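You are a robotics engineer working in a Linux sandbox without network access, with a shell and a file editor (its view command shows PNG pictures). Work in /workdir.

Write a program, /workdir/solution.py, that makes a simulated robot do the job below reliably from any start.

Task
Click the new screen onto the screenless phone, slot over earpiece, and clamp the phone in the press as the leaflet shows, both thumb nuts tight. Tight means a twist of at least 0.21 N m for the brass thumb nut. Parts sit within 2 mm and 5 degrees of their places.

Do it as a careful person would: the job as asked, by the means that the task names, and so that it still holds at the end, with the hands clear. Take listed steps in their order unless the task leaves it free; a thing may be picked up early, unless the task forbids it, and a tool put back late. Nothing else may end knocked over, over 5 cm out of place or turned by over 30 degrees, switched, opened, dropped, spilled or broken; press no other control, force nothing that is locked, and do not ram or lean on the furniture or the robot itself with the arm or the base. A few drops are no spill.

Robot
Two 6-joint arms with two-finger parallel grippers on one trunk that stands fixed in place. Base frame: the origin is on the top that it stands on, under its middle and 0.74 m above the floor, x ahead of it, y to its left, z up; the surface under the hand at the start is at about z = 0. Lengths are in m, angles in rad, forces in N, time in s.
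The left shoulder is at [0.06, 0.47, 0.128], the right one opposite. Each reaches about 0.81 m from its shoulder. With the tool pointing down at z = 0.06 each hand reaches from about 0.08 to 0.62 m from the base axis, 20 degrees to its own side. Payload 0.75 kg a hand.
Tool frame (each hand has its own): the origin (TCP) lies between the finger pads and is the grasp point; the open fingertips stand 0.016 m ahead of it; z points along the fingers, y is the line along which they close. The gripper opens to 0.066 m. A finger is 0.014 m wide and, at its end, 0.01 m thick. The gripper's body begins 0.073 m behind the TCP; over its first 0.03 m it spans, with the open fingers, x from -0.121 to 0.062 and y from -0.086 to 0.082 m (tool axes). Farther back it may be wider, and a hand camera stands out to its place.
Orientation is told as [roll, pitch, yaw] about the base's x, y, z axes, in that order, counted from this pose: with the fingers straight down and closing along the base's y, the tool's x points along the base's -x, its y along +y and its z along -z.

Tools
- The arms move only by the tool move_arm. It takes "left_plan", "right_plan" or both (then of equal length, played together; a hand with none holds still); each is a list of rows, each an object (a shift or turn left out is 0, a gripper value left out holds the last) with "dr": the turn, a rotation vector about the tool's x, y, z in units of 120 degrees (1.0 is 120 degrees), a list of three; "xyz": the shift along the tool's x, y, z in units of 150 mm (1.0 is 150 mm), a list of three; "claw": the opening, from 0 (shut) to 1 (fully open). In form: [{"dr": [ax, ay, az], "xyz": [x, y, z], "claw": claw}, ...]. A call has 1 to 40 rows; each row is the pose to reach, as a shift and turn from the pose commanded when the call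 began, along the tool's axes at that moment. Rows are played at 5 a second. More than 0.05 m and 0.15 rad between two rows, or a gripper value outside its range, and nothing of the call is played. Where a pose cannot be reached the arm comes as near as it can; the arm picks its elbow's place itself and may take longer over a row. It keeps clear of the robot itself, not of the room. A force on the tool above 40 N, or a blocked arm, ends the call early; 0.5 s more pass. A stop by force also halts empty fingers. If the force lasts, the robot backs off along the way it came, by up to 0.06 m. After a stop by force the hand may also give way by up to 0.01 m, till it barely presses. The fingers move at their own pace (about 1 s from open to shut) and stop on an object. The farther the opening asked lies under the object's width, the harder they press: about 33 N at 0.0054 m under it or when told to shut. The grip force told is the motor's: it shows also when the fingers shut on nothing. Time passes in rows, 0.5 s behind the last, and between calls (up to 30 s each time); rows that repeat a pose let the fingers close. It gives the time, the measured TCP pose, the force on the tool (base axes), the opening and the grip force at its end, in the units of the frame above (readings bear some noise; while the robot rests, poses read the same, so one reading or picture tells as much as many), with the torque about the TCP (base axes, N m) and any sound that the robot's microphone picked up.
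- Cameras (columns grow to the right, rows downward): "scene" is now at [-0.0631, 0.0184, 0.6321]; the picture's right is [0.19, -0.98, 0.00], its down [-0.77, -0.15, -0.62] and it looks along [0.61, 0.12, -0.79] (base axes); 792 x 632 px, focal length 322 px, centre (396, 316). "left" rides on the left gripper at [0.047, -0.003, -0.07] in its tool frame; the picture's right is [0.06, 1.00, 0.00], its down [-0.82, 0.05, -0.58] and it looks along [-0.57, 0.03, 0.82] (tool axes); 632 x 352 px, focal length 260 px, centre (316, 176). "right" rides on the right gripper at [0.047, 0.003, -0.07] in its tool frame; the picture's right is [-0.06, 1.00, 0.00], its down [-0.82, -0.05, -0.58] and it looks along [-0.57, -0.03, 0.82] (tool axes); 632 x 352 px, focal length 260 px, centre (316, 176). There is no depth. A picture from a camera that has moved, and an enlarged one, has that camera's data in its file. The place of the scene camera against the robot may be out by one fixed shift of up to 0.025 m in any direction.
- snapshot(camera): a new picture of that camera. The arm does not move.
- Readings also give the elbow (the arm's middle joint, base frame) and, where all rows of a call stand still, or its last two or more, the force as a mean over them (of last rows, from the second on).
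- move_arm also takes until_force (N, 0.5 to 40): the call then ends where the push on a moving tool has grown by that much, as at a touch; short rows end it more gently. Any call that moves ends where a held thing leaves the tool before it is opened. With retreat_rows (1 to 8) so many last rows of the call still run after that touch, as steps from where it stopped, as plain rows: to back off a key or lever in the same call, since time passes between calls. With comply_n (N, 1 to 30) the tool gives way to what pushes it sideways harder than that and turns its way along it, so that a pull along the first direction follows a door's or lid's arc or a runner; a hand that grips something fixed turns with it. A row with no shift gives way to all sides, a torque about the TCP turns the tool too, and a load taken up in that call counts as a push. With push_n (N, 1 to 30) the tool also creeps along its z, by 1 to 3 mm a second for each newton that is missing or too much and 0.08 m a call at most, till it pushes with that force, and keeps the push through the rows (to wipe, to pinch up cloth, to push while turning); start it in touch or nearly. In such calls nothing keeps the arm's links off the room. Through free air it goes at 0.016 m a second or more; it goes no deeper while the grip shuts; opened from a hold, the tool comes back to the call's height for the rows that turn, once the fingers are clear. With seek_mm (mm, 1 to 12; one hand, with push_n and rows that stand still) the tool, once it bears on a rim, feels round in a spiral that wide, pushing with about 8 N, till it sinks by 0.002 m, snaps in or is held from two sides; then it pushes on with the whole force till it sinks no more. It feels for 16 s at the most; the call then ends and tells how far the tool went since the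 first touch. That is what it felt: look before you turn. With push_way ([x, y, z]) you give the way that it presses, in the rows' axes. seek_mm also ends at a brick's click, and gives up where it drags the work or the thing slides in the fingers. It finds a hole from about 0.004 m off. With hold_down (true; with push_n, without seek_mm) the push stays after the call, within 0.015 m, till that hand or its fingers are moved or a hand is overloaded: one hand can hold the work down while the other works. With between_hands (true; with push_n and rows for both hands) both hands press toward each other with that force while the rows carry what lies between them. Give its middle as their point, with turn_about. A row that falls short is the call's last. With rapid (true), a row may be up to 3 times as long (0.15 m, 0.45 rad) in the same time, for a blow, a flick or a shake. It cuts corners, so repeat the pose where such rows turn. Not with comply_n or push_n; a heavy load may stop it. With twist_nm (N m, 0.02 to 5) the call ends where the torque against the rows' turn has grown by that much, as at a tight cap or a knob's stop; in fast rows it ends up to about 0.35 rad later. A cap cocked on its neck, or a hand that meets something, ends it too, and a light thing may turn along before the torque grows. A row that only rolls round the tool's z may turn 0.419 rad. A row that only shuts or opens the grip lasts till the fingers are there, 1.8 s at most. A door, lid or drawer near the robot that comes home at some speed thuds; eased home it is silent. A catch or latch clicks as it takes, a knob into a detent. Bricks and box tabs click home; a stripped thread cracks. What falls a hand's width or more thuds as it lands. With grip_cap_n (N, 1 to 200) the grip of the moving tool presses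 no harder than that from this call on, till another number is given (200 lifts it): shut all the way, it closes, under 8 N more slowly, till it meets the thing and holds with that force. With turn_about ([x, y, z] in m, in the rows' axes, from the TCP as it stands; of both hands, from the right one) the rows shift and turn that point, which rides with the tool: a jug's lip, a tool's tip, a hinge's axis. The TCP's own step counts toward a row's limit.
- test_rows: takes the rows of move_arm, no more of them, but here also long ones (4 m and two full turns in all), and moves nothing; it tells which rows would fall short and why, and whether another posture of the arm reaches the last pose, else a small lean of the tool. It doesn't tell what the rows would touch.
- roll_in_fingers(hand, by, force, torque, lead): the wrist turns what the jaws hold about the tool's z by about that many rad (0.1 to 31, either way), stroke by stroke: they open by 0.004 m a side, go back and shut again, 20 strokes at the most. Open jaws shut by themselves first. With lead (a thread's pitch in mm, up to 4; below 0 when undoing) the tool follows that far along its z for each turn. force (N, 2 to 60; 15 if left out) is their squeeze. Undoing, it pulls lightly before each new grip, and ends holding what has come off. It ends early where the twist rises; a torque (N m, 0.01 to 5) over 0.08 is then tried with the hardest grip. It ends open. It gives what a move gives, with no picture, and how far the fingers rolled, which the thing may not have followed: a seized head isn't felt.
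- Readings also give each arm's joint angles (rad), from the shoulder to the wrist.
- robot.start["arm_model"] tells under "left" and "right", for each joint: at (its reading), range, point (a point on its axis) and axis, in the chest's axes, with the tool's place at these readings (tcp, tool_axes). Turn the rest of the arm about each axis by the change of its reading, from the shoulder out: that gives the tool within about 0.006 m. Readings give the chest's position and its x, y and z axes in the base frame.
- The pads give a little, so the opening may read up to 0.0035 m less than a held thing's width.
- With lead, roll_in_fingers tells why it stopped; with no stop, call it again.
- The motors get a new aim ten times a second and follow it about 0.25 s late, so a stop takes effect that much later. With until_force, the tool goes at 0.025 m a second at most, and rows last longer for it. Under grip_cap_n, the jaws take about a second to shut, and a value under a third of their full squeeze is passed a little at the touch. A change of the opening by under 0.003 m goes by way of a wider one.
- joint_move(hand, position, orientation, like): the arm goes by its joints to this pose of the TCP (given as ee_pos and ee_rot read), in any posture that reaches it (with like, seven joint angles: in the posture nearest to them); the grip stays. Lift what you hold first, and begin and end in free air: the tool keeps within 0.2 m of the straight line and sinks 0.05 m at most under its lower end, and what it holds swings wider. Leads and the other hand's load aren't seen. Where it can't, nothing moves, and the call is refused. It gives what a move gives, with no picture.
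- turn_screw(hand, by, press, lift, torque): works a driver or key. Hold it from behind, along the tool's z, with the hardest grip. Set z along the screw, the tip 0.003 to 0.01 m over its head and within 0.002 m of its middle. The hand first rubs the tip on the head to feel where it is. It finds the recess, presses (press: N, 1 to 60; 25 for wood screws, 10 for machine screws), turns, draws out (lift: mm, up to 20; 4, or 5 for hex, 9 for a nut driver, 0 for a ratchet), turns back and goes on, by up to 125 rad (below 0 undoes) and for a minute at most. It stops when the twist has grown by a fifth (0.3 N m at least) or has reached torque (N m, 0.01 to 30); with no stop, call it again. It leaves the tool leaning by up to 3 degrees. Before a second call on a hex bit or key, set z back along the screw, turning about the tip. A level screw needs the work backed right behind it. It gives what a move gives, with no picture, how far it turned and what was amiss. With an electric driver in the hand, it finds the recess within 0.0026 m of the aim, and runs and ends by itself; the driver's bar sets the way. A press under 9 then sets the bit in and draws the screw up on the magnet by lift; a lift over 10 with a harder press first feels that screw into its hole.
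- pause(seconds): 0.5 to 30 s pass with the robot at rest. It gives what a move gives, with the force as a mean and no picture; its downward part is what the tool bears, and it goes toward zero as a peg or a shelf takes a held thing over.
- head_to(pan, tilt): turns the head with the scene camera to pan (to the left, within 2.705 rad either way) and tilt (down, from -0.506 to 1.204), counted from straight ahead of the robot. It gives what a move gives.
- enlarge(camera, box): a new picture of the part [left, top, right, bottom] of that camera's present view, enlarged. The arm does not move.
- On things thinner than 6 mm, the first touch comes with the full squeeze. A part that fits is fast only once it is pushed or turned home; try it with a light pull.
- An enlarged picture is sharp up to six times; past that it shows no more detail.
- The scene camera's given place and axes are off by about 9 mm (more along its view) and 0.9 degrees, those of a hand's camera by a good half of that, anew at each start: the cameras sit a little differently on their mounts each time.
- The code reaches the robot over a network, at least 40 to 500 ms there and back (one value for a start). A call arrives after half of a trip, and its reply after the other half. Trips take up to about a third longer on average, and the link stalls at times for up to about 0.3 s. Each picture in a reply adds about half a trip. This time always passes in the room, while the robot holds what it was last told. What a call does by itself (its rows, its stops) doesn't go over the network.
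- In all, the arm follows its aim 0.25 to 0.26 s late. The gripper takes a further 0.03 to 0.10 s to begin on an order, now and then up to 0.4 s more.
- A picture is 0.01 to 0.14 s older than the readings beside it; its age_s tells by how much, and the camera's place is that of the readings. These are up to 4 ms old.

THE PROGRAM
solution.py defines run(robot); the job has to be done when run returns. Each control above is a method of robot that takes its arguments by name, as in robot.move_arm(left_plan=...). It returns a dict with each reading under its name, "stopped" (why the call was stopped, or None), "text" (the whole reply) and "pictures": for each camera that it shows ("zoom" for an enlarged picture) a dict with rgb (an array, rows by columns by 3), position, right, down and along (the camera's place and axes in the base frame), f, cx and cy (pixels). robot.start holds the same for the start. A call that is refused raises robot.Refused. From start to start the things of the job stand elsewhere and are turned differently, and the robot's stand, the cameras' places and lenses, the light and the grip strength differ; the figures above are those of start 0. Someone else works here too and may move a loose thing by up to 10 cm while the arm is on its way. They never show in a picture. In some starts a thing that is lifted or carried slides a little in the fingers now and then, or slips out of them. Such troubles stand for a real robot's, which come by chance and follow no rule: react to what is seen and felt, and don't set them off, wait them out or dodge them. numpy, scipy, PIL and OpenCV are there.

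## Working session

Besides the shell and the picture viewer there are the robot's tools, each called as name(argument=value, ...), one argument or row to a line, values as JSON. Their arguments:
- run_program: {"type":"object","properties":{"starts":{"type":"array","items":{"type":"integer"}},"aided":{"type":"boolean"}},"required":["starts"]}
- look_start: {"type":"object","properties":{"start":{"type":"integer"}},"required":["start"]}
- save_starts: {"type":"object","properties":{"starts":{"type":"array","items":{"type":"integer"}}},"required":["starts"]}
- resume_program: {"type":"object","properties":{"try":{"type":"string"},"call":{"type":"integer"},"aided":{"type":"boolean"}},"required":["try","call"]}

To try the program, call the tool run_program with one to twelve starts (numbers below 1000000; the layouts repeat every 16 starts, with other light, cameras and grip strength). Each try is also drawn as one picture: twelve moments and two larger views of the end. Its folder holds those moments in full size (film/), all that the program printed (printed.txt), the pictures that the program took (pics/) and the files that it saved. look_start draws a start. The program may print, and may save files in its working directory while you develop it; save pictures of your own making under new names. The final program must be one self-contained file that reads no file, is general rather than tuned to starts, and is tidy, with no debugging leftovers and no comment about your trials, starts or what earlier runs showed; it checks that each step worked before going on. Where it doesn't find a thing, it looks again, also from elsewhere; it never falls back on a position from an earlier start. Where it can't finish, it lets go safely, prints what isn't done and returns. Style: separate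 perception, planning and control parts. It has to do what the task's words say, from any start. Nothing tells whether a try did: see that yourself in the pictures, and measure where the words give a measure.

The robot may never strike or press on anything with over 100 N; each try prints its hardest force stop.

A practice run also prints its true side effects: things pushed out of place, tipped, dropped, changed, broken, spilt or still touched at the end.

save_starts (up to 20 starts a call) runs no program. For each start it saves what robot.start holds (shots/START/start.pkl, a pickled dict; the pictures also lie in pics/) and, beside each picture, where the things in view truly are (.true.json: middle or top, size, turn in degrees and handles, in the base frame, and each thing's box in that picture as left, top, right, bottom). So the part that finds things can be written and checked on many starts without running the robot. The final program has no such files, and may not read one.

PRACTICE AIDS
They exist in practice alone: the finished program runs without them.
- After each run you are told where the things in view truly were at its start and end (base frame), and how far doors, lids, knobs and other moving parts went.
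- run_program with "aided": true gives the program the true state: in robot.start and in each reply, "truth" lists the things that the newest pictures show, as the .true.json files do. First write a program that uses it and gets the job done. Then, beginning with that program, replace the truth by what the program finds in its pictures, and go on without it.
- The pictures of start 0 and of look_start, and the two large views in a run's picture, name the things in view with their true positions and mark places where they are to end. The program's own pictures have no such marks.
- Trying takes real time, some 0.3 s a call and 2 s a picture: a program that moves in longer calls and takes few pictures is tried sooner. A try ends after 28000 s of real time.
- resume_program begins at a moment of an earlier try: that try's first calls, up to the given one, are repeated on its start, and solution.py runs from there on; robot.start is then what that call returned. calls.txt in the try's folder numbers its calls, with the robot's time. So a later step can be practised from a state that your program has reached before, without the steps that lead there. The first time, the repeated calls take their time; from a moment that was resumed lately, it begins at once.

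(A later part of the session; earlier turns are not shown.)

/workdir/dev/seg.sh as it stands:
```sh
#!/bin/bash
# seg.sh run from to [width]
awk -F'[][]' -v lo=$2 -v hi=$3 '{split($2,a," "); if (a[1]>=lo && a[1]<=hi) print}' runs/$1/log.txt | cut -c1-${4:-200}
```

```bash
cd /workdir; dev/seg.sh 038_start13 310 345 230; echo; dev/seg.sh 038_start13 450 495 230
```

```text
[310 1139s]     l go/let_go 5 rows; at (272.6 98.3 108.2 | -0.4 -3.6 -61.1) lag [ 0.2 -0.1 -4.4  5.6  5.4 -4.9] F [-0.5, -0.1, -0.7] Tz 0.03 gap 35.8
[312 1143s] stack nut True {} hand moved (0.17 0.86 -0.16 | 0.02 0.09 -0.02) err (0.44 0.87 -0.28 | 4.16 -2.96 -0.71)
[312 1143s]        c.press:0.83/79 c.mould:0.65/39 c.plate:0.82/67 c.nut:0.98/79 f.press:0.88/136 f.mould:0.88/70 f.phone:0.19/21 f.screen:0.49/43 f.pad:0.91/51 f.plate:0.99/106 f.nut:1.00/9
[312 1143s]        part moved (0.14 -0.20 0.29 | -0.23 -0.13 0.00) in press (83.5 -0.2 55.1 | -0.8 -0.7 -150.2) in hand (-1.7 0.5 -52.7 | -0.4 3.1 0.1)
[313 1146s]     l travel/go_to 6 rows; at (274.1 98.3 94.2 | 0.1 0.1 -60.3) lag [-0.   2.  -0.9 -1.3  0.4 -4.6] F [0.3, -0.2, -0.5] Tz 0.03 gap 39.4
[315 1149s] nut nut True {} hand moved (-0.49 -0.76 -0.49 | -0.55 0.62 -0.42) err (0.23 0.01 -0.48 | 3.66 -2.17 -1.02)
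[315 1149s]        c.press:0.74/81 c.mould:0.90/39 c.plate:0.97/61 c.nut:0.97/78 f.press:0.88/137 f.mould:0.88/70 f.phone:0.10/21 f.screen:0.51/43 f.pad:0.91/51 f.plate:0.99/104
[315 1149s]        nut in press (84.1 0.1 55.3 | -0.1 0.1 -0.0) moved (0.00 -0.01 0.50 | 0.00 -0.00 -0.00)
[316 1152s]     l go/go_to 6 rows; at (275.1 97.9 69.5 | -0.2 -0.1 -60.1) lag [-3.4  2.4 -2.7  2.9 -1.  -6.1] F [-0.4, -1.2, -0.6] Tz 0.01 gap 39.4
[317 1153s]     l nudge/settle 3 rows; at (273.7 98.5 69.4 | -0.4 0.2 -60.0) lag [-0.2 -0.4  1.   1.5  0.4 -0.4] F [-1.3, 1.1, -1.0] Tz 0.02 gap 39.4
[318 1155s]     l roll_to/spin/run_down 7 rows; at (273.8 99.4 71.3 | 0.7 -1.3 72.4) lag [-0.5 -0.5  0.1 -0.1  1.  -8.6] F [-0.1, 1.5, -0.2] Tz 0.03 gap 37.6
[319 1156s]     l grip/take_hold/spin 1 rows; at (274.3 98.7 71.4 | 0.4 -1.2 72.6) lag [ 0.  -0.1 -1.  -2.1 -1.7 -3.4] F [-0.4, 0.2, 1.3] Tz 0.02 gap 28.9
[320 1160s]     l roll_to/spin/run_down 12 rows; at (274.8 98.4 71.2 | -1.0 -0.4 165.3) lag [-1.6  0.2 -0.9 -0.3 -4.4 10.8] F [2.0, -3.5, 0.9] Tz 0.03 gap 28.3
[321 1164s]     l roll_to/spin/run_down 13 rows; at (274.1 98.8 71.4 | 0.7 -1.1 72.3) lag [ -1.5   0.1  -1.4   2.1  -0.4 -11.3] F [-0.4, -0.2, 0.2] Tz -0.01 gap 38.6
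[322 1165s]     l grip/take_hold/spin 1 rows; at (274.4 98.9 71.7 | 0.7 -1.1 72.7) lag [-2.3  0.1 -2.5  2.5  1.1 -5.4] F [-0.6, 1.6, 0.6] Tz -0.04 gap 28.4
[323 1169s]     l roll_to/spin/run_down 12 rows; at (274.0 98.6 71.4 | -1.1 -0.6 165.2) lag [-0.8 -0.1 -1.1  1.2 -1.2  8.8] F [0.9, -1.1, 0.1] Tz 0.03 gap 28.4
[324 1172s]     l roll_to/spin/run_down 13 rows; at (274.2 98.5 71.5 | 0.6 -1.0 72.5) lag [-1.4  0.1 -1.9  2.3 -1.2 -8.4] F [1.1, -1.3, 0.6] Tz -0.01 gap 38.3
[325 1173s]     l grip/take_hold/spin 1 rows; at (274.3 98.5 71.6 | 0.6 -1.1 72.6) lag [-1.1  0.2 -2.3  1.  -0.7 -4.6] F [2.0, -0.9, 1.0] Tz 0.0 gap 28.5
[326 1177s]     l roll_to/spin/run_down 12 rows; at (274.3 98.5 71.2 | -1.1 -0.6 164.8) lag [-1.1  0.6 -1.6  0.9 -1.9  1.6] F [0.9, -1.2, 0.0] Tz 0.03 gap 28.5
[327 1180s]     l roll_to/spin/run_down 13 rows; at (274.0 98.7 71.5 | 0.7 -1.0 72.6) lag [-1.6 -0.2 -1.4  3.1 -0.5 -6.9] F [0.2, 0.3, -0.4] Tz 0.07 gap 38.2
[328 1181s]     l grip/take_hold/spin 1 rows; at (274.4 98.9 71.7 | 0.6 -1.2 72.6) lag [-1.6 -0.  -2.3  0.9  0.9 -6.2] F [-0.6, 1.6, -0.2] Tz 0.04 gap 28.6
[329 1185s]     l roll_to/spin/run_down 12 rows; at (273.9 98.5 71.4 | -1.2 -0.6 165.3) lag [ 0.2  1.  -2.7 -0.1  0.9 11.2] F [-0.7, 0.4, -0.9] Tz 0.04 gap 28.6
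[330 1188s]     l roll_to/spin/run_down 13 rows; at (273.9 98.4 71.6 | 0.7 -1.2 72.5) lag [-0.4  1.1 -3.7  1.6  1.9 -7.1] F [0.0, -0.1, -1.1] Tz 0.02 gap 38.9
[331 1189s]     l grip/take_hold/spin 1 rows; at (274.2 98.1 71.6 | 0.6 -1.0 72.5) lag [-0.7  0.6 -3.   1.6 -1.2 -7.5] F [1.1, -2.3, 0.8] Tz 0.01 gap 28.7
[332 1192s]     l roll_to/spin/run_down 12 rows; at (274.5 98.4 71.3 | -1.0 -0.6 165.0) lag [-1.8  0.7 -2.2  1.8 -2.   4.6] F [-1.0, 0.5, -0.6] Tz 0.0 gap 28.4
[333 1195s]     l roll_to/spin/run_down 13 rows; at (274.6 98.8 71.3 | 0.6 -1.2 72.5) lag [-1.6  0.6 -1.7  0.  -1.1 -7.7] F [-0.3, 1.0, -1.3] Tz 0.01 gap 38.5
[334 1196s]     l grip/take_hold/spin 1 rows; at (274.4 99.0 71.4 | 0.7 -1.2 72.6) lag [-2.1  0.6 -2.1  1.6  0.8 -6.8] F [2.0, -2.8, 1.6] Tz 0.05 gap 28.6
[335 1200s]     l roll_to/spin/run_down 12 rows; at (273.7 98.4 71.1 | -1.1 -0.6 165.3) lag [ 0.   0.5 -0.9  1.4 -1.8 11.6] F [-0.2, 2.2, -0.6] Tz 0.04 gap 28.6
[336 1202s]     l roll_to/spin/run_down 13 rows; at (273.9 98.6 71.9 | 0.7 -1.3 72.3) lag [-0.2  1.4 -5.2  0.7  5.  -8.7] F [0.5, 1.1, -0.2] Tz -0.02 gap 38.4
[337 1204s]     l grip/take_hold/spin 1 rows; at (274.4 98.3 71.9 | 0.7 -1.2 72.6) lag [-1.3  1.8 -5.9  1.7  3.4 -6.2] F [0.2, -0.5, -0.1] Tz 0.02 gap 28.6
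[338 1209s]     l roll_to/spin/run_down 12 rows; at (274.3 98.5 70.9 | -1.1 -0.5 165.2) lag [-0.6  0.4 -0.1 -0.3 -4.1  9.8] F [0.6, -2.6, 0.6] Tz 0.02 gap 28.3
[339 1212s]     l roll_to/spin/run_down 13 rows; at (273.7 98.1 71.5 | 0.7 -1.0 72.3) lag [ -0.2   0.8  -3.    3.   -0.1 -10.5] F [0.4, 0.5, 0.3] Tz 0.01 gap 38.4
[340 1213s]     l grip/take_hold/spin 1 rows; at (274.2 98.3 71.6 | 0.6 -1.1 72.6) lag [-0.6  0.5 -2.9  1.  -0.5 -5.2] F [-1.4, 1.7, 0.8] Tz 0.0 gap 28.8
[341 1218s]     move_arm stopped: None ['heard: pop']
[341 1218s]     l roll_to/spin/run_down 12 rows; at (274.3 98.5 71.2 | -1.0 -0.6 165.1) lag [-1.5  0.3 -1.2  1.8 -2.5  5.9] F [1.2, -1.7, 0.8] Tz 0.04 gap 28.5
[342 1220s]     l roll_to/spin/run_down 7 rows; at (274.7 98.0 69.7 | -0.5 0.0 -61.9) lag [-1.8 -0.3 -0.1  1.5 -2.8 -8. ] F [1.7, -0.8, -0.5] Tz 0.01 gap 38.5
[344 1224s] nut nut True {} hand moved (-0.37 -0.42 -0.24 | -0.30 0.21 0.09) err (-0.18 -0.09 -0.74 | 3.34 -2.34 -1.09)
[344 1224s]        c.press:0.80/69 c.mould:0.93/23 c.plate:0.82/55 c.nut:0.89/78 f.press:0.87/135 f.mould:0.90/70 f.phone:0.10/21 f.screen:0.51/43 f.pad:0.90/51 f.plate:0.98/98
[344 1224s]        nut in press (84.1 0.1 48.0 | -0.1 0.1 -0.0) moved (-0.01 -0.00 0.63 | 0.00 -0.00 -0.00)
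[344 1224s] plan nut ('4.19', 'right', 'grasp', '(-7.9 0.0 20.1 | 0.0 -30.0 0.0)', 'goal', '(271.5 -69.7 55.3 | 0.0 0.0 59.2)')
[345 1229s]     l travel/park 21 rows; at (300.2 470.3 220.4 | 0.0 0.0 0.2) lag [-1.1  1.1 -2.2 -0.   1.8  3. ] F [1.2, -0.2, 0.3] Tz -0.03 gap 38.5

[450 1743s]     r grip/take_hold/spin 1 rows; at (268.5 -68.8 70.3 | 1.2 0.6 -164.9) lag [ 1.9  1.3 -2.3 -2.1 -0.3  4.5] F [2.9, 4.5, 0.0] Tz 0.03 gap 28.6
[451 1748s]     r roll_to/spin/run_down 12 rows; at (269.8 -69.5 70.1 | 0.6 -1.2 -72.0) lag [ -1.9   0.6  -0.3  -1.2  -3.1 -11.8] F [2.1, 3.1, -0.9] Tz 0.06 gap 28.8
[452 1751s]     r roll_to/spin/run_down 13 rows; at (268.8 -68.9 70.3 | 1.1 0.6 -164.8) lag [ 0.6  0.6 -1.1 -0.4 -2.2  7.3] F [1.0, 0.8, -0.7] Tz -0.04 gap 38.4
[453 1753s]     r grip/take_hold/spin 1 rows; at (268.7 -68.9 70.3 | 1.1 0.6 -164.4) lag [ 0.6  0.6 -1.1 -0.  -2.   0.3] F [0.1, 0.6, -0.3] Tz -0.01 gap 28.5
[454 1757s]     r roll_to/spin/run_down 12 rows; at (269.7 -69.5 70.0 | 0.7 -1.2 -71.7) lag [ -1.2   0.1   0.9  -1.7  -4.4 -16. ] F [2.5, 2.4, -1.6] Tz 0.05 gap 28.4
[455 1761s]     r roll_to/spin/run_down 13 rows; at (267.9 -69.2 69.3 | 1.1 0.5 -164.6) lag [ 1.4  0.7  2.4  1.3 -4.3  5.4] F [-1.0, -1.0, -0.9] Tz 0.02 gap 38.7
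[456 1762s]     r grip/take_hold/spin 1 rows; at (268.0 -69.1 69.4 | 1.1 0.6 -164.5) lag [ 1.9  0.2  2.8 -0.2 -5.7  4.5] F [-0.5, -2.5, -1.0] Tz -0.04 gap 28.7
[457 1768s]     move_arm stopped: None ['heard: snap']
[457 1768s]     r roll_to/spin/run_down 12 rows; at (269.8 -70.0 69.7 | 0.5 -1.4 -71.5) lag [ -1.2   2.1  -1.3  -3.3   0.1 -18.4] F [2.3, 2.1, 1.0] Tz 0.15 gap 28.3
[458 1771s]     r roll_to/spin/run_down 7 rows; at (270.4 -68.7 68.9 | -0.6 0.0 60.6) lag [ 2.2  1.1  1.   0.8 -4.1  7.9] F [1.6, 1.8, 0.5] Tz -0.05 gap 38.4
[460 1774s] nut nut True {} hand moved (0.43 -0.01 1.85 | 0.51 -0.46 -0.16) err (-2.82 -9.09 2.56 | 2.62 2.26 0.97)
[460 1774s]        c.press:0.81/49 c.mould:0.74/29 c.plate:0.94/53 c.nut:0.92/78 f.press:0.93/114 f.mould:0.90/70 f.phone:0.12/16 f.screen:0.53/46 f.pad:0.92/45 f.plate:1.00/78 f.nut:0.97/81
[460 1774s]        nut in press (-83.9 0.1 47.3 | -0.1 0.1 -0.0) moved (-0.01 -0.01 -0.45 | 0.00 -0.00 0.00)
[460 1774s] === saved state 8 at call 460
[460 1774s] === step 8 tighten the nuts
[461 1775s]     r nudge/settle 3 rows; at (270.4 -68.8 69.6 | -0.3 -0.7 60.1) lag [ 3.   0.6 -0.7  0.1 -1.6 -1.8] F [0.0, -0.1, 0.1] Tz 0.0 gap 38.4
[462 1776s]     r nudge/settle 3 rows; at (271.3 -70.2 69.9 | -0.8 -0.5 60.2) lag [ 0.3 -0.8  0.6 -2.5  0.8  3.2] F [-0.9, -1.4, -0.6] Tz -0.01 gap 38.4
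[463 1777s]     r roll_to/turn_on 2 rows; at (270.4 -69.4 70.4 | -0.6 -0.2 83.3) lag [ 0.7 -1.9  2.5 -1.6 -2.5  6.9] F [0.9, 0.0, 0.3] Tz 0.01 gap 38.4
[464 1778s]     r grip/take_hold/turn_on 1 rows; at (271.0 -69.5 70.4 | -0.6 -0.2 83.4) lag [-0.2 -1.6  1.9 -2.5 -2.6  5.4] F [1.1, 2.1, 1.0] Tz -0.06 gap 28.5
[465 1780s]     r roll_to/turn_on 1 rows; at (271.6 -69.8 69.7 | -0.5 -0.6 69.1) lag [ -1.   -1.6   2.    0.6  -2.3 -19.1] F [1.0, 1.1, 0.3] Tz 0.18 gap 28.6
[465 1780s]       twist 0.15 wound -0.151 lag 0.021 Tz 0.18
[466 1781s]     r roll_to/turn_on 1 rows; at (270.9 -70.3 70.3 | -0.8 -0.5 53.9) lag [  0.   -1.1   1.1  -1.1  -0.5 -21.5] F [0.7, -0.4, 0.3] Tz 0.16 gap 28.2
[466 1781s]       twist 0.15 wound 0.117 lag 0.023 Tz 0.16
[467 1783s]     r roll_to/turn_on 1 rows; at (269.7 -69.9 71.5 | -0.9 -0.3 39.3) lag [  0.8  -0.8   1.   -2.1  -1.9 -29.4] F [1.6, 1.1, 2.0] Tz 0.3 gap 28.2
[467 1783s]       twist 0.26 wound 0.379 lag 0.031 Tz 0.30
[468 1785s]     r roll_to/turn_on 1 rows; at (269.3 -69.8 71.9 | -1.0 -0.3 35.0) lag [  1.7  -1.    1.2  -4.   -1.9 -31.6] F [0.7, 0.5, -0.6] Tz 0.28 gap 28.2
[468 1785s]       twist 0.26 wound 0.457 lag 0.033 Tz 0.28
[469 1787s]     move_arm stopped: None ['heard: pop']
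[469 1787s]     r roll_to/turn_on 1 rows; at (268.8 -69.8 72.2 | -0.9 -0.2 29.1) lag [  0.9  -1.3   1.5  -1.1  -1.3 -10.6] F [0.9, 2.0, 0.0] Tz 0.06 gap 28.2
[469 1787s]       twist 0.06 wound 0.558 lag 0.012 Tz 0.06
[470 1789s]     r roll_to/turn_on 1 rows; at (268.6 -69.6 72.2 | -0.8 -0.3 24.5) lag [ 1.3 -1.7  2.5 -1.9 -3.2 -8.7] F [2.7, 3.5, 0.1] Tz 0.04 gap 28.2
[470 1789s]       twist 0.04 wound 0.640 lag 0.010 Tz 0.04
[471 1790s]     r roll_to/turn_on 1 rows; at (268.6 -69.5 72.4 | -0.7 -0.4 20.2) lag [  1.1  -1.4   1.7  -1.   -2.5 -13.2] F [2.0, 5.7, 0.2] Tz 0.07 gap 28.2
[471 1790s]       twist 0.07 wound 0.715 lag 0.015 Tz 0.07
[472 1792s]     r roll_to/turn_on 1 rows; at (268.4 -69.4 72.2 | -0.6 -0.5 15.1) lag [ 1.5 -2.3  3.4 -1.5 -4.7 -3.6] F [1.7, 3.7, -0.5] Tz 0.03 gap 28.2
[472 1792s]       twist 0.01 wound 0.805 lag 0.005 Tz 0.03
[473 1794s]     r roll_to/turn_on 1 rows; at (268.6 -69.2 72.0 | -0.6 -0.6 10.8) lag [ 1.7  0.1  0.3 -2.3 -2.2 -8.8] F [0.8, 2.2, 0.8] Tz 0.06 gap 28.2
[473 1794s]       twist 0.05 wound 0.880 lag 0.010 Tz 0.06
[474 1796s]     r roll_to/turn_on 1 rows; at (268.6 -69.2 72.0 | -0.5 -0.7 6.2) lag [ 1.6 -0.9  2.  -2.  -4.6 -9. ] F [1.6, 3.4, 0.5] Tz 0.04 gap 28.2
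[474 1796s]       twist 0.04 wound 0.959 lag 0.011 Tz 0.04
[475 1798s]     r roll_to/turn_on 1 rows; at (268.6 -69.2 72.1 | -0.5 -0.6 6.0) lag [ 1.3 -0.7  1.4 -1.3 -3.6  4. ] F [2.0, 3.0, 0.1] Tz 0.04 gap 28.2
[476 1799s]     r grip/turn_on 1 rows; at (268.0 -69.6 72.2 | -0.6 -0.5 6.0) lag [ 1.9 -1.1  1.6 -0.8 -0.7  5.5] F [0.0, 0.0, 0.3] Tz 0.02 gap 38.4
[476 1799s] TURN 1 (0.8, False) 0.26 z 47.85
[477 1803s]     r travel/park 22 rows; at (299.5 -470.5 221.2 | 0.1 -0.3 -0.0) lag [-3.3 -4.7 -0.3  1.4  0.4 -3.2] F [0.0, -0.2, 0.9] Tz 0.0 gap 38.4
[479 1809s]     l travel/go_to 21 rows; at (272.9 97.3 94.8 | -0.1 -0.0 -60.0) lag [ 3.4 -0.7  1.   1.1 -1.1  1.4] F [1.2, -2.8, 0.6] Tz -0.01 gap 40.0
[480 1810s]     l go/go_to 6 rows; at (274.5 97.3 68.3 | 0.2 0.2 -60.2) lag [ 2.3  6.2 -4.3 -4.1  2.  -0.1] F [1.9, -2.7, 0.2] Tz 0.03 gap 40.0
[481 1811s]     l roll_to/turn_on 1 rows; at (274.3 97.4 68.6 | 0.4 -0.0 -39.2) lag [ 1.4  5.  -2.1  1.4 -4.2 -8.3] F [0.7, -1.7, -0.9] Tz -0.03 gap 40.0
[482 1813s]     move_arm stopped: None ['heard: snap']
[482 1813s]     l grip/take_hold/turn_on 1 rows; at (274.8 97.9 68.5 | 0.4 -0.0 -38.9) lag [-0.   4.6 -1.1  1.5 -4.6 -4.8] F [3.0, -4.6, 2.0] Tz -0.13 gap 28.8
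[483 1815s]     move_arm stopped: None ['heard: pop']
[483 1815s]     l roll_to/turn_on 1 rows; at (274.7 97.2 68.0 | -0.0 -0.1 -53.6) lag [-0.2  4.6 -1.1  2.2 -4.2 10.4] F [2.1, -1.6, 0.5] Tz -0.03 gap 28.7
[483 1815s]       twist 0.01 wound -0.142 lag 0.012 Tz -0.03
[484 1817s]     move_arm stopped: None ['heard: snap']
[484 1817s]     l roll_to/turn_on 1 rows; at (274.2 97.0 68.3 | -0.2 0.2 -68.9) lag [ 0.   4.   0.2  2.2 -5.9 12.4] F [-0.9, -1.3, 0.0] Tz 0.08 gap 28.7
[484 1817s]       twist 0.07 wound 0.126 lag 0.014 Tz 0.08
[485 1819s]     l roll_to/turn_on 1 rows; at (273.8 98.3 69.5 | -0.3 1.0 -82.7) lag [ 0.4  4.1 -0.7  0.2  0.  39.4] F [0.3, -0.7, -0.2] Tz 0.3 gap 29.1
[485 1819s]       twist 0.30 wound 0.369 lag 0.041 Tz 0.30
[486 1821s]     l roll_to/turn_on 1 rows; at (273.9 98.5 69.8 | -0.3 1.1 -87.9) lag [ 0.1  4.1 -0.8  0.2 -0.1 27.3] F [0.4, -1.0, -0.6] Tz 0.26 gap 29.0
[486 1821s]       twist 0.23 wound 0.461 lag 0.029 Tz 0.26
[487 1824s]     l roll_to/turn_on 1 rows; at (273.9 98.4 70.0 | -0.3 1.1 -92.8) lag [ 0.2  3.4  0.3  0.8 -2.9 21.4] F [0.4, -2.0, 0.1] Tz 0.12 gap 28.8
[487 1824s]       twist 0.13 wound 0.547 lag 0.023 Tz 0.12
[488 1826s]     l roll_to/turn_on 1 rows; at (274.1 98.8 70.2 | -0.4 1.2 -98.3) lag [ 0.1  3.9 -0.8 -0.1 -0.7  3.7] F [-0.1, 0.6, -1.3] Tz 0.02 gap 28.8
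[488 1826s]       twist 0.01 wound 0.645 lag 0.005 Tz 0.02
[489 1827s]     l roll_to/turn_on 1 rows; at (274.2 98.9 70.3 | -0.4 1.2 -101.5) lag [-0.   3.2  0.3 -0.2 -2.4 27.8] F [0.5, -2.7, 1.7] Tz 0.22 gap 28.5
[489 1827s]       twist 0.21 wound 0.701 lag 0.029 Tz 0.22
[490 1829s]     l roll_to/turn_on 1 rows; at (274.2 98.8 70.3 | -0.4 1.1 -104.7) lag [ 0.   2.9  0.6  0.4 -3.1 51.8] F [-0.1, -0.9, -0.3] Tz 0.41 gap 28.5
[490 1829s]       twist 0.41 wound 0.757 lag 0.053 Tz 0.41
[491 1831s]     l roll_to/turn_on 1 rows; at (274.2 98.8 70.3 | -0.4 1.1 -104.9) lag [-0.2  2.4  1.4  0.9 -4.3 -4.8] F [2.0, -3.4, 0.2] Tz 0.05 gap 28.4
[492 1835s]     l grip/turn_on 1 rows; at (274.2 98.8 70.3 | -0.4 1.1 -104.9) lag [-0.2  2.4  1.4  0.9 -4.3 -4.8] F [1.3, -2.6, 0.5] Tz 0.0 gap 38.2
[492 1835s] TURN 0 (0.8, False) 0.41 z 47.86
[493 1842s]     l travel/park 23 rows; at (300.7 468.7 221.2 | -0.1 -0.4 0.0) lag [ 4.6 -1.9 -2.6  0.7 -1.8  4.8] F [0.3, -0.4, 1.2] Tz 0.03 gap 38.2
[495 1847s]     r travel/go_to 22 rows; at (271.6 -68.7 93.7 | -0.0 0.1 62.3) lag [ 0.8  5.7 -5.  -0.2  1.5 -2.4] F [0.2, 1.9, -0.6] Tz -0.03 gap 39.9
```

```bash
cd /workdir; dev/seg.sh 038_start14 325 385 230; ls runs/038_start14 | head -50
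```

```text
[325 1028s]     l nudge/settle 3 rows; at (321.4 45.6 74.0 | -1.4 -1.0 79.5) lag [ 0.8 -1.  -7.8  1.9  0.1 -1. ] F [1.2, -2.1, 0.9] Tz -0.01 gap 38.5
[326 1029s]     l nudge/settle 3 rows; at (321.1 46.1 73.0 | -1.3 -1.2 79.5) lag [ 0.9  1.3 -7.1  1.5  1.   1.4] F [1.9, -2.1, 0.4] Tz 0.01 gap 38.5
[327 1031s]     l grip/take_hold/spin 1 rows; at (321.0 46.1 72.6 | -1.3 -1.1 79.6) lag [ 0.5  0.5 -3.4  2.7 -2.3  2.7] F [0.0, 1.5, -0.4] Tz -0.01 gap 28.5
[328 1037s]     l roll_to/spin/run_down 12 rows; at (322.5 47.4 71.6 | -0.9 1.4 171.8) lag [-3.2 -1.3  3.2  1.4 -9.5 11.7] F [2.8, -1.5, -0.8] Tz 0.04 gap 28.5
[329 1039s]     l roll_to/spin/run_down 7 rows; at (322.2 47.0 70.3 | 1.1 0.1 -55.4) lag [ -1.   -0.6   1.3   2.5  -5.5 -11.3] F [0.0, -1.2, 0.4] Tz -0.01 gap 38.5
[331 1042s] nut nut True {} hand moved (0.28 0.01 0.64 | 0.11 -0.49 0.33) err (0.35 0.65 1.66 | 0.90 -1.36 -4.42)
[331 1042s]        c.press:0.65/45 c.mould:0.00/29 c.pad:0.39/9 c.plate:0.96/48 c.nut:0.92/79 f.press:0.95/118 f.mould:0.99/64 f.phone:0.33/21 f.screen:0.50/20 f.pad:0.93/56 f.plate:0.96/83 f.nut:0.93/81 f.nut:0.56/16
[331 1042s]        nut in press (84.1 0.2 49.0 | -0.2 0.1 -0.0) moved (-0.00 -0.01 1.04 | 0.00 -0.00 -0.00)
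[331 1042s] === saved state 8 at call 331
[331 1042s] === step 8 tighten the nuts
[332 1044s]     l nudge/settle 3 rows; at (321.1 48.2 69.3 | 0.9 -0.0 -55.6) lag [-0.2  0.3  0.7  2.   1.   1.2] F [-2.4, 3.4, -0.6] Tz -0.03 gap 38.5
[333 1045s]     l roll_to/turn_on 2 rows; at (321.3 47.4 70.4 | 1.0 -0.9 -32.3) lag [-1.   0.2  0.6  3.  -3.9 -3.8] F [1.8, -2.9, 0.5] Tz 0.01 gap 38.5
[334 1047s]     l grip/take_hold/turn_on 1 rows; at (321.7 47.9 70.1 | 1.1 -0.9 -32.2) lag [-1.5  0.3  1.5  1.1 -4.2 -2.8] F [2.4, -2.0, -0.1] Tz 0.0 gap 28.7
[335 1049s]     move_arm stopped: None ['heard: pop']
[335 1049s]     l roll_to/turn_on 1 rows; at (322.1 48.0 69.3 | 0.8 -0.5 -46.9) lag [-2.6 -0.1  2.1  4.  -4.9  9.2] F [0.8, -1.5, 0.3] Tz 0.05 gap 28.7
[335 1049s]       twist 0.04 wound -0.139 lag 0.009 Tz 0.05
[336 1051s]     l roll_to/turn_on 1 rows; at (322.2 48.0 69.0 | 0.8 0.0 -62.4) lag [-2.3  0.8  0.7  3.1 -3.2  6.6] F [-0.4, 1.7, -0.1] Tz 0.04 gap 28.7
[336 1051s]       twist 0.02 wound 0.134 lag 0.006 Tz 0.04
[337 1053s]     l roll_to/turn_on 1 rows; at (321.8 48.3 69.0 | 0.8 0.4 -77.7) lag [-2.2 -0.7  3.9  3.1 -7.1  6.9] F [-1.0, -0.3, 0.2] Tz 0.04 gap 28.7
[337 1053s]       twist 0.02 wound 0.404 lag 0.006 Tz 0.04
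[338 1054s]     l grip/turn_on 1 rows; at (321.0 47.9 69.0 | 0.9 0.6 -77.9) lag [ 0.8  0.4  2.2  0.  -4.5  6.6] F [-0.4, 1.6, 0.5] Tz 0.02 gap 37.5
[338 1054s] TURN 1 (0.8, False) 0.04 z 47.85
[339 1059s]     l travel/park 23 rows; at (298.1 469.6 218.0 | -0.1 -0.1 0.1) lag [-0.2 -6.6 12.3  1.8 -6.8  1. ] F [-1.1, 0.0, -1.0] Tz 0.0 gap 37.5
[341 1064s]     r travel/go_to 20 rows; at (322.7 -120.2 96.9 | -0.2 0.0 52.9) lag [ 0.9 -2.9 -3.1 -2.9  6.3  4.4] F [-1.7, -3.0, -1.4] Tz 0.01 gap 40.5
[342 1066s]     r go/go_to 7 rows; at (322.6 -119.5 68.1 | 0.1 0.2 53.1) lag [ 0.1  4.5 -0.9  1.5 -0.8 -1.9] F [0.8, 1.3, -0.8] Tz 0.04 gap 40.5
[343 1067s]     r roll_to/turn_on 2 rows; at (321.7 -119.6 67.8 | -0.1 -0.1 76.4) lag [ 0.   4.5 -0.9  1.4 -0.3  3.2] F [-1.0, -1.0, -1.0] Tz 0.02 gap 40.5
[344 1068s]     r grip/take_hold/turn_on 1 rows; at (321.5 -119.8 68.0 | -0.1 0.1 76.4) lag [ 0.5  4.5 -1.7  0.5  2.3  3.9] F [0.3, 1.9, -0.8] Tz -0.03 gap 28.5
[345 1069s]     r roll_to/turn_on 1 rows; at (321.9 -119.7 68.3 | -0.0 0.2 61.3) lag [ 0.9  4.2 -1.1  0.9  1.7 -2.5] F [-0.2, -1.0, -0.6] Tz 0.03 gap 28.5
[345 1069s]       twist 0.00 wound -0.133 lag 0.003 Tz 0.03
[346 1071s]     r roll_to/turn_on 1 rows; at (322.2 -119.9 68.1 | 0.0 0.4 45.6) lag [ 1.9  4.  -0.3 -0.9  0.9  0.6] F [1.1, 2.0, 0.1] Tz 0.02 gap 28.6
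[346 1071s]       twist -0.01 wound 0.140 lag 0.000 Tz 0.02
[347 1072s]     r roll_to/turn_on 1 rows; at (322.3 -120.2 67.7 | 0.1 0.4 30.3) lag [ 1.6  3.7 -0.7 -0.8  1.6 -4.6] F [0.4, 0.4, -0.1] Tz 0.06 gap 28.6
[347 1072s]       twist 0.03 wound 0.405 lag 0.005 Tz 0.06
[348 1073s]     r grip/turn_on 1 rows; at (322.4 -120.2 67.7 | 0.1 0.5 29.9) lag [ 1.4  4.1 -1.3 -0.9  2.2  2.3] F [0.3, 0.2, -0.7] Tz -0.01 gap 38.7
[348 1073s] TURN 0 (0.8, False) 0.03 z 47.84
[349 1078s]     r travel/park 20 rows; at (299.9 -470.8 219.8 | 0.0 -0.0 0.3) lag [-3.3 -0.7  1.1  0.6 -1.  -8.2] F [1.3, -0.2, 0.0] Tz 0.0 gap 38.7
[351 1083s]     l travel/go_to 23 rows; at (321.0 48.5 91.2 | 0.0 0.1 -58.1) lag [ 1.7  1.9  9.  -0.7 -8.3  1.7] F [-0.4, -0.5, 0.0] Tz 0.0 gap 39.8
[352 1084s]     l go/go_to 6 rows; at (321.2 48.1 68.0 | 0.0 0.1 -57.9) lag [ 1.5  2.   2.7 -0.1 -2.8  4.1] F [-0.2, 0.6, -1.6] Tz 0.01 gap 39.8
[353 1086s]     l roll_to/turn_on 2 rows; at (320.1 47.6 69.1 | 0.2 -0.2 -31.9) lag [ 1.5  2.5  2.   3.8 -2.  -6.6] F [-0.4, 2.2, -0.9] Tz 0.02 gap 39.8
[354 1087s]     move_arm stopped: None ['heard: snap']
[354 1087s]     l grip/take_hold/turn_on 1 rows; at (320.9 48.3 69.8 | 0.4 -0.0 -31.3) lag [-0.3  3.1 -1.5  3.   3.5  1.7] F [-3.1, 3.4, -0.3] Tz 0.0 gap 28.9
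[355 1088s]     move_arm stopped: None ['heard: pop']
[355 1088s]     l roll_to/turn_on 1 rows; at (321.5 48.7 68.9 | 0.1 0.1 -46.2) lag [-0.4  2.7 -0.4  1.6  2.9 12. ] F [1.7, -1.2, 2.9] Tz 0.05 gap 28.9
[355 1088s]       twist 0.05 wound -0.142 lag 0.012 Tz 0.05
[356 1090s]     move_arm stopped: None ['heard: snap']
[356 1090s]     l roll_to/turn_on 1 rows; at (321.8 48.8 68.5 | -0.1 0.4 -61.8) lag [-0.9  2.9 -0.7  1.6  3.1  7.5] F [-0.9, 2.7, 6.6] Tz 0.06 gap 28.9
[356 1090s]       twist 0.03 wound 0.133 lag 0.007 Tz 0.06
[357 1091s]     move_arm stopped: None ['heard: pop']
[357 1091s]     l roll_to/turn_on 1 rows; at (321.6 49.2 68.8 | -0.1 0.6 -76.6) lag [-0.4  1.7  1.  -0.4  1.2 16.6] F [0.8, -0.7, 3.5] Tz 0.03 gap 28.9
[357 1091s]       twist 0.06 wound 0.394 lag 0.016 Tz 0.03
[358 1092s]     l grip/turn_on 1 rows; at (321.9 48.7 68.8 | -0.1 0.4 -77.3) lag [-1.1  1.9  0.5  1.4 -1.1  3.5] F [0.9, -1.1, 0.1] Tz 0.03 gap 37.7
[358 1092s] TURN 1 (0.8, False) 0.06 z 47.85
[359 1096s]     l travel/park 23 rows; at (298.9 469.4 219.6 | -0.1 -0.1 0.2) lag [ 0.5 -4.5  5.2  1.8 -1.8  3.7] F [-1.7, 0.2, -0.2] Tz 0.03 gap 37.7
[361 1100s]     r travel/go_to 20 rows; at (322.3 -120.4 97.5 | -0.0 -0.1 52.8) lag [ 0.5 -5.9 -0.4 -0.8  4.6  4.3] F [-1.3, -1.9, -1.5] Tz 0.03 gap 40.3
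[362 1103s]     r go/go_to 7 rows; at (322.3 -120.2 71.8 | 0.1 0.2 53.2) lag [-0.4 -2.5 -3.3  1.8  8.6 -4. ] F [-1.6, -2.8, -0.2] Tz -0.04 gap 40.3
[363 1104s]     r nudge/settle 3 rows; at (322.8 -119.8 71.3 | 0.1 0.0 53.2) lag [-0.4 -3.2 -0.2 -0.   1.  -0.3] F [-0.5, -0.8, -0.7] Tz 0.01 gap 40.3
[364 1105s]     r roll_to/turn_on 2 rows; at (321.5 -119.8 71.1 | -0.0 -0.1 76.2) lag [-0.  -2.2 -1.2  1.2  3.7  6.7] F [-1.5, -2.9, -0.9] Tz 0.02 gap 40.3
[365 1106s]     r grip/take_hold/turn_on 1 rows; at (321.8 -119.9 71.1 | -0.1 -0.2 76.6) lag [-0.5 -2.9 -0.   0.7  1.6 -0.6] F [-1.7, -3.0, -0.5] Tz 0.03 gap 28.8
[366 1108s]     r roll_to/turn_on 1 rows; at (322.3 -119.8 71.4 | 0.1 -0.0 62.0) lag [ -1.   -2.3  -1.1   2.    3.1 -18.3] F [1.2, 1.2, 0.7] Tz 0.04 gap 28.8
[366 1108s]       twist 0.08 wound -0.149 lag 0.019 Tz 0.04
[367 1110s]     r roll_to/turn_on 1 rows; at (322.8 -120.0 71.2 | 0.3 0.2 46.0) lag [ -1.3  -2.7  -0.    2.8   1.4 -11.7] F [2.0, 1.8, 0.3] Tz 0.03 gap 28.8
[367 1110s]       twist 0.04 wound 0.128 lag 0.012 Tz 0.03
[368 1111s]     r roll_to/turn_on 1 rows; at (322.8 -120.2 70.5 | 0.4 0.4 30.4) lag [ -1.3  -1.9  -0.9   2.7   2.6 -11.5] F [0.9, 1.4, 1.6] Tz 0.05 gap 28.8
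[368 1111s]       twist 0.05 wound 0.398 lag 0.012 Tz 0.05
[369 1112s]     move_arm stopped: None ['heard: snap']
[369 1112s]     r grip/turn_on 1 rows; at (322.7 -120.2 70.5 | 0.4 0.5 30.1) lag [-1.  -2.  -0.9  2.6  2.8 -6.2] F [-0.6, 0.0, -0.4] Tz 0.04 gap 37.8
[369 1112s] TURN 0 (0.8, False) 0.08 z 47.84
[370 1117s]     r travel/park 20 rows; at (297.3 -469.4 221.4 | -0.1 0.1 0.2) lag [ 4.1 -8.3  1.8 -1.5  7.5  0.9] F [-1.0, -0.8, 0.2] Tz 0.0 gap 37.8
[372 1123s]     l travel/go_to 23 rows; at (322.3 46.7 93.2 | 0.0 -0.0 -58.2) lag [ 1.3  6.4 -5.6 -0.5 -1.3 -0.8] F [2.1, -3.3, 1.0] Tz -0.01 gap 39.8
[373 1124s]     l go/go_to 6 rows; at (320.8 50.0 69.3 | -0.1 0.1 -57.8) lag [-0.6 -5.6 11.6  1.9 -3.9  3.5] F [-1.4, 1.7, -1.4] Tz 0.02 gap 39.8
[374 1125s]     l nudge/settle 3 rows; at (321.7 48.8 67.6 | -0.3 -0.5 -57.9) lag [-1.3 -0.1  5.8  2.6 -6.  -3.8] F [-0.7, 0.8, -0.5] Tz 0.0 gap 39.8
[375 1126s]     l nudge/settle 3 rows; at (321.0 48.9 66.4 | -0.3 -0.6 -57.9) lag [ 1.   2.4  7.5  0.1 -7.7  1.1] F [2.8, -2.1, -0.5] Tz 0.02 gap 39.8
[376 1127s]     l nudge/settle 3 rows; at (321.5 49.8 67.7 | -0.2 -0.3 -57.9) lag [-1.7  0.4  6.1  2.3 -1.9 -1.7] F [-1.1, 1.7, -0.7] Tz 0.02 gap 39.8
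[377 1128s]     l nudge/settle 3 rows; at (322.8 47.5 69.2 | -0.2 -1.0 -57.9) lag [ 0.3 -0.6  1.3 -0.2 -7.6  0.4] F [1.2, -2.8, 1.5] Tz -0.01 gap 39.8
[378 1129s]     l roll_to/turn_on 2 rows; at (322.0 48.2 70.2 | -0.2 -0.9 -31.5) lag [-0.3 -1.   1.7  0.6 -4.1 -5. ] F [-1.7, 1.1, -0.4] Tz 0.04 gap 39.8
[379 1130s]     l grip/take_hold/turn_on 1 rows; at (321.9 48.1 70.4 | -0.2 -0.9 -31.4) lag [-0.1 -0.9  1.3  0.7 -3.7 -2.7] F [0.4, -2.3, 1.0] Tz 0.03 gap 28.9
[380 1131s]     l roll_to/turn_on 1 rows; at (322.2 48.3 69.7 | -0.6 -0.7 -43.3) lag [-2.4  0.1 -0.5  6.8 -0.8 55.3] F [-2.1, 1.7, 0.0] Tz 0.5 gap 28.3
[380 1131s]       twist 0.46 wound -0.185 lag 0.055 Tz 0.50
[381 1133s]     l roll_to/turn_on 1 rows; at (322.2 48.3 69.7 | -0.6 -0.8 -43.6) lag [-2.3 -0.6  0.7  6.6 -2.3 -4.4] F [-2.7, 3.0, 0.8] Tz 0.03 gap 28.3
[382 1134s]     l grip/turn_on 1 rows; at (322.4 48.4 69.8 | -0.5 -0.8 -43.6) lag [-2.  -0.4 -0.   4.6 -1.5 -3.6] F [-0.9, 3.6, -0.7] Tz 0.03 gap 38.3
[382 1134s] TURN 1 (0.8, False) 0.46 z 47.85
[383 1139s]     l travel/park 23 rows; at (300.8 470.6 220.3 | -0.2 0.0 -0.1) lag [-5.5  3.  -3.4  3.5  1.2 -7.2] F [-0.1, -0.4, 1.6] Tz -0.02 gap 38.3
[385 1145s]     r travel/go_to 20 rows; at (324.7 -119.5 94.7 | 0.1 0.0 52.9) lag [-3.7  4.5 -6.6  1.4  2.1 -1.5] F [-1.2, -2.4, -1.2] Tz 0.01 gap 40.2
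calls.txt
film
film.png
fit_005_find.jpg
fit_006_find.jpg
fit_008_find.jpg
fit_009_find.jpg
fit_010_find.jpg
fit_011_find.jpg
fit_012_find.jpg
fit_014_align.jpg
fit_016_part.jpg
fit_018_part.jpg
fit_022_held.jpg
fit_025_stack.jpg
fit_028_stack.jpg
fit_032_stack.jpg
fit_035_stack.jpg
fit_040_stack.jpg
fit_044_part.jpg
fit_046_part.jpg
fit_051_held.jpg
fit_054_stack.jpg
fit_058_stack.jpg
fit_061_stack.jpg
fit_065_stack.jpg
fit_067_part.jpg
fit_069_part.jpg
fit_074_held.jpg
fit_077_stack.jpg
fit_082_stack.jpg
fit_087_stack.jpg
fit_090_stack.jpg
fit_095_stack.jpg
fit_099_part.jpg
fit_101_part.jpg
fit_106_held.jpg
fit_109_stack.jpg
fit_112_stack.jpg
fit_115_stack.jpg
fit_118_stack.jpg
fit_122_stack.jpg
fit_130_stack.jpg
fit_132_part.jpg
fit_134_part.jpg
fit_139_held.jpg
fit_142_stack.jpg
fit_147_stack.jpg
fit_150_stack.jpg
fit_155_stack.jpg
```

```bash
cd /workdir; grep -H SOUNDS runs/*/log.txt | cut -c1-160; echo; grep -H "heard: pop" runs/*/log.txt | cut -c1-100; dev/seg.sh 038_start15 0 999 150 | grep -E "heard|TURN|nut in press|Trying|=== step"; cat runs/038_start13/printed.txt | tail -20
```

```text
runs/035_start12/log.txt:[345 1154s] SOUNDS ['snap'] calls 345 real 1154
runs/035_start7/log.txt:[146 1027s] SOUNDS [] calls 146 real 1027
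runs/036_start10/log.txt:[416 1245s] SOUNDS ['snap'] calls 416 real 1245
runs/036_start9/log.txt:[1015 3101s] SOUNDS ['snap', 'pop'] calls 1015 real 3101
runs/038_start11/log.txt:[408 1226s] SOUNDS ['snap'] calls 408 real 1226
runs/038_start13/log.txt:[525 1892s] SOUNDS ['snap', 'pop', 'snap', 'pop', 'snap', 'pop', 'snap'] calls 525 real 1892
runs/038_start14/log.txt:[405 1180s] SOUNDS ['snap', 'pop', 'snap', 'pop', 'snap', 'pop', 'snap'] calls 405 real 1180
runs/038_start15/log.txt:[353 1176s] SOUNDS ['snap', 'pop', 'snap'] calls 353 real 1176

runs/036_start9/log.txt:[823 2604s]     move_arm stopped: None ['heard: pop']
runs/038_start13/log.txt:[341 1218s]     move_arm stopped: None ['heard: pop']
runs/038_start13/log.txt:[469 1787s]     move_arm stopped: None ['heard: pop']
runs/038_start13/log.txt:[483 1815s]     move_arm stopped: None ['heard: pop']
runs/038_start14/log.txt:[335 1049s]     move_arm stopped: None ['heard: pop']
runs/038_start14/log.txt:[355 1088s]     move_arm stopped: None ['heard: pop']
runs/038_start14/log.txt:[357 1091s]     move_arm stopped: None ['heard: pop']
runs/038_start15/log.txt:[205  724s]     move_arm stopped: None ['heard: pop']
[  0    3s] === step 0 look at the bench
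[ 12   78s] === step 1 put the mould on the studs
[ 34  145s] === step 2 lay the phone in the mould
[ 60  226s] === step 3 lay the screen on the phone
[ 79  265s] === step 4 click the screen on
[ 86  289s]     move_arm stopped: None ['heard: snap']
[ 89  295s] === step 5 lay the pad on
[112  378s] === step 6 lay the plate on
[140  463s] === step 7 run the nuts down
[178  621s]        nut in press (-83.9 0.2 56.3 | -0.2 0.1 -0.0) moved (-0.01 -0.01 0.20 | 0.00 -0.00 -0.00)
[205  724s]     move_arm stopped: None ['heard: pop']
[208  731s]        nut in press (-83.9 0.2 48.5 | -0.2 0.1 -0.0) moved (-0.01 -0.01 -0.12 | 0.00 -0.00 0.00)
[210  746s] Trying again: the nut is not where it was.
[240  888s] Trying again: the nut is not where it was.
[275 1006s]        nut in press (84.1 0.2 55.8 | -0.2 0.1 -0.0) moved (-0.01 -0.01 0.08 | 0.00 -0.00 -0.00)
[301 1080s]     move_arm stopped: None ['heard: snap']
[304 1086s]        nut in press (84.1 0.2 48.7 | -0.2 0.1 -0.0) moved (-0.01 0.00 0.41 | 0.00 -0.00 -0.00)
[304 1086s] === step 8 tighten the nuts
[319 1110s] TURN 1 (0.8, False) 0.34 z 47.85
[338 1148s] TURN 0 (0.8, False) 0.35 z 47.84
[350 1170s] TURN 1 (0.8, False) 0.36 z 47.85
Trying again: the phone does not go in.
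Trying again: the nut is not where it was.
SOUNDS ['snap', 'pop', 'snap', 'pop', 'snap', 'pop', 'snap'] calls 525 real 1892
```

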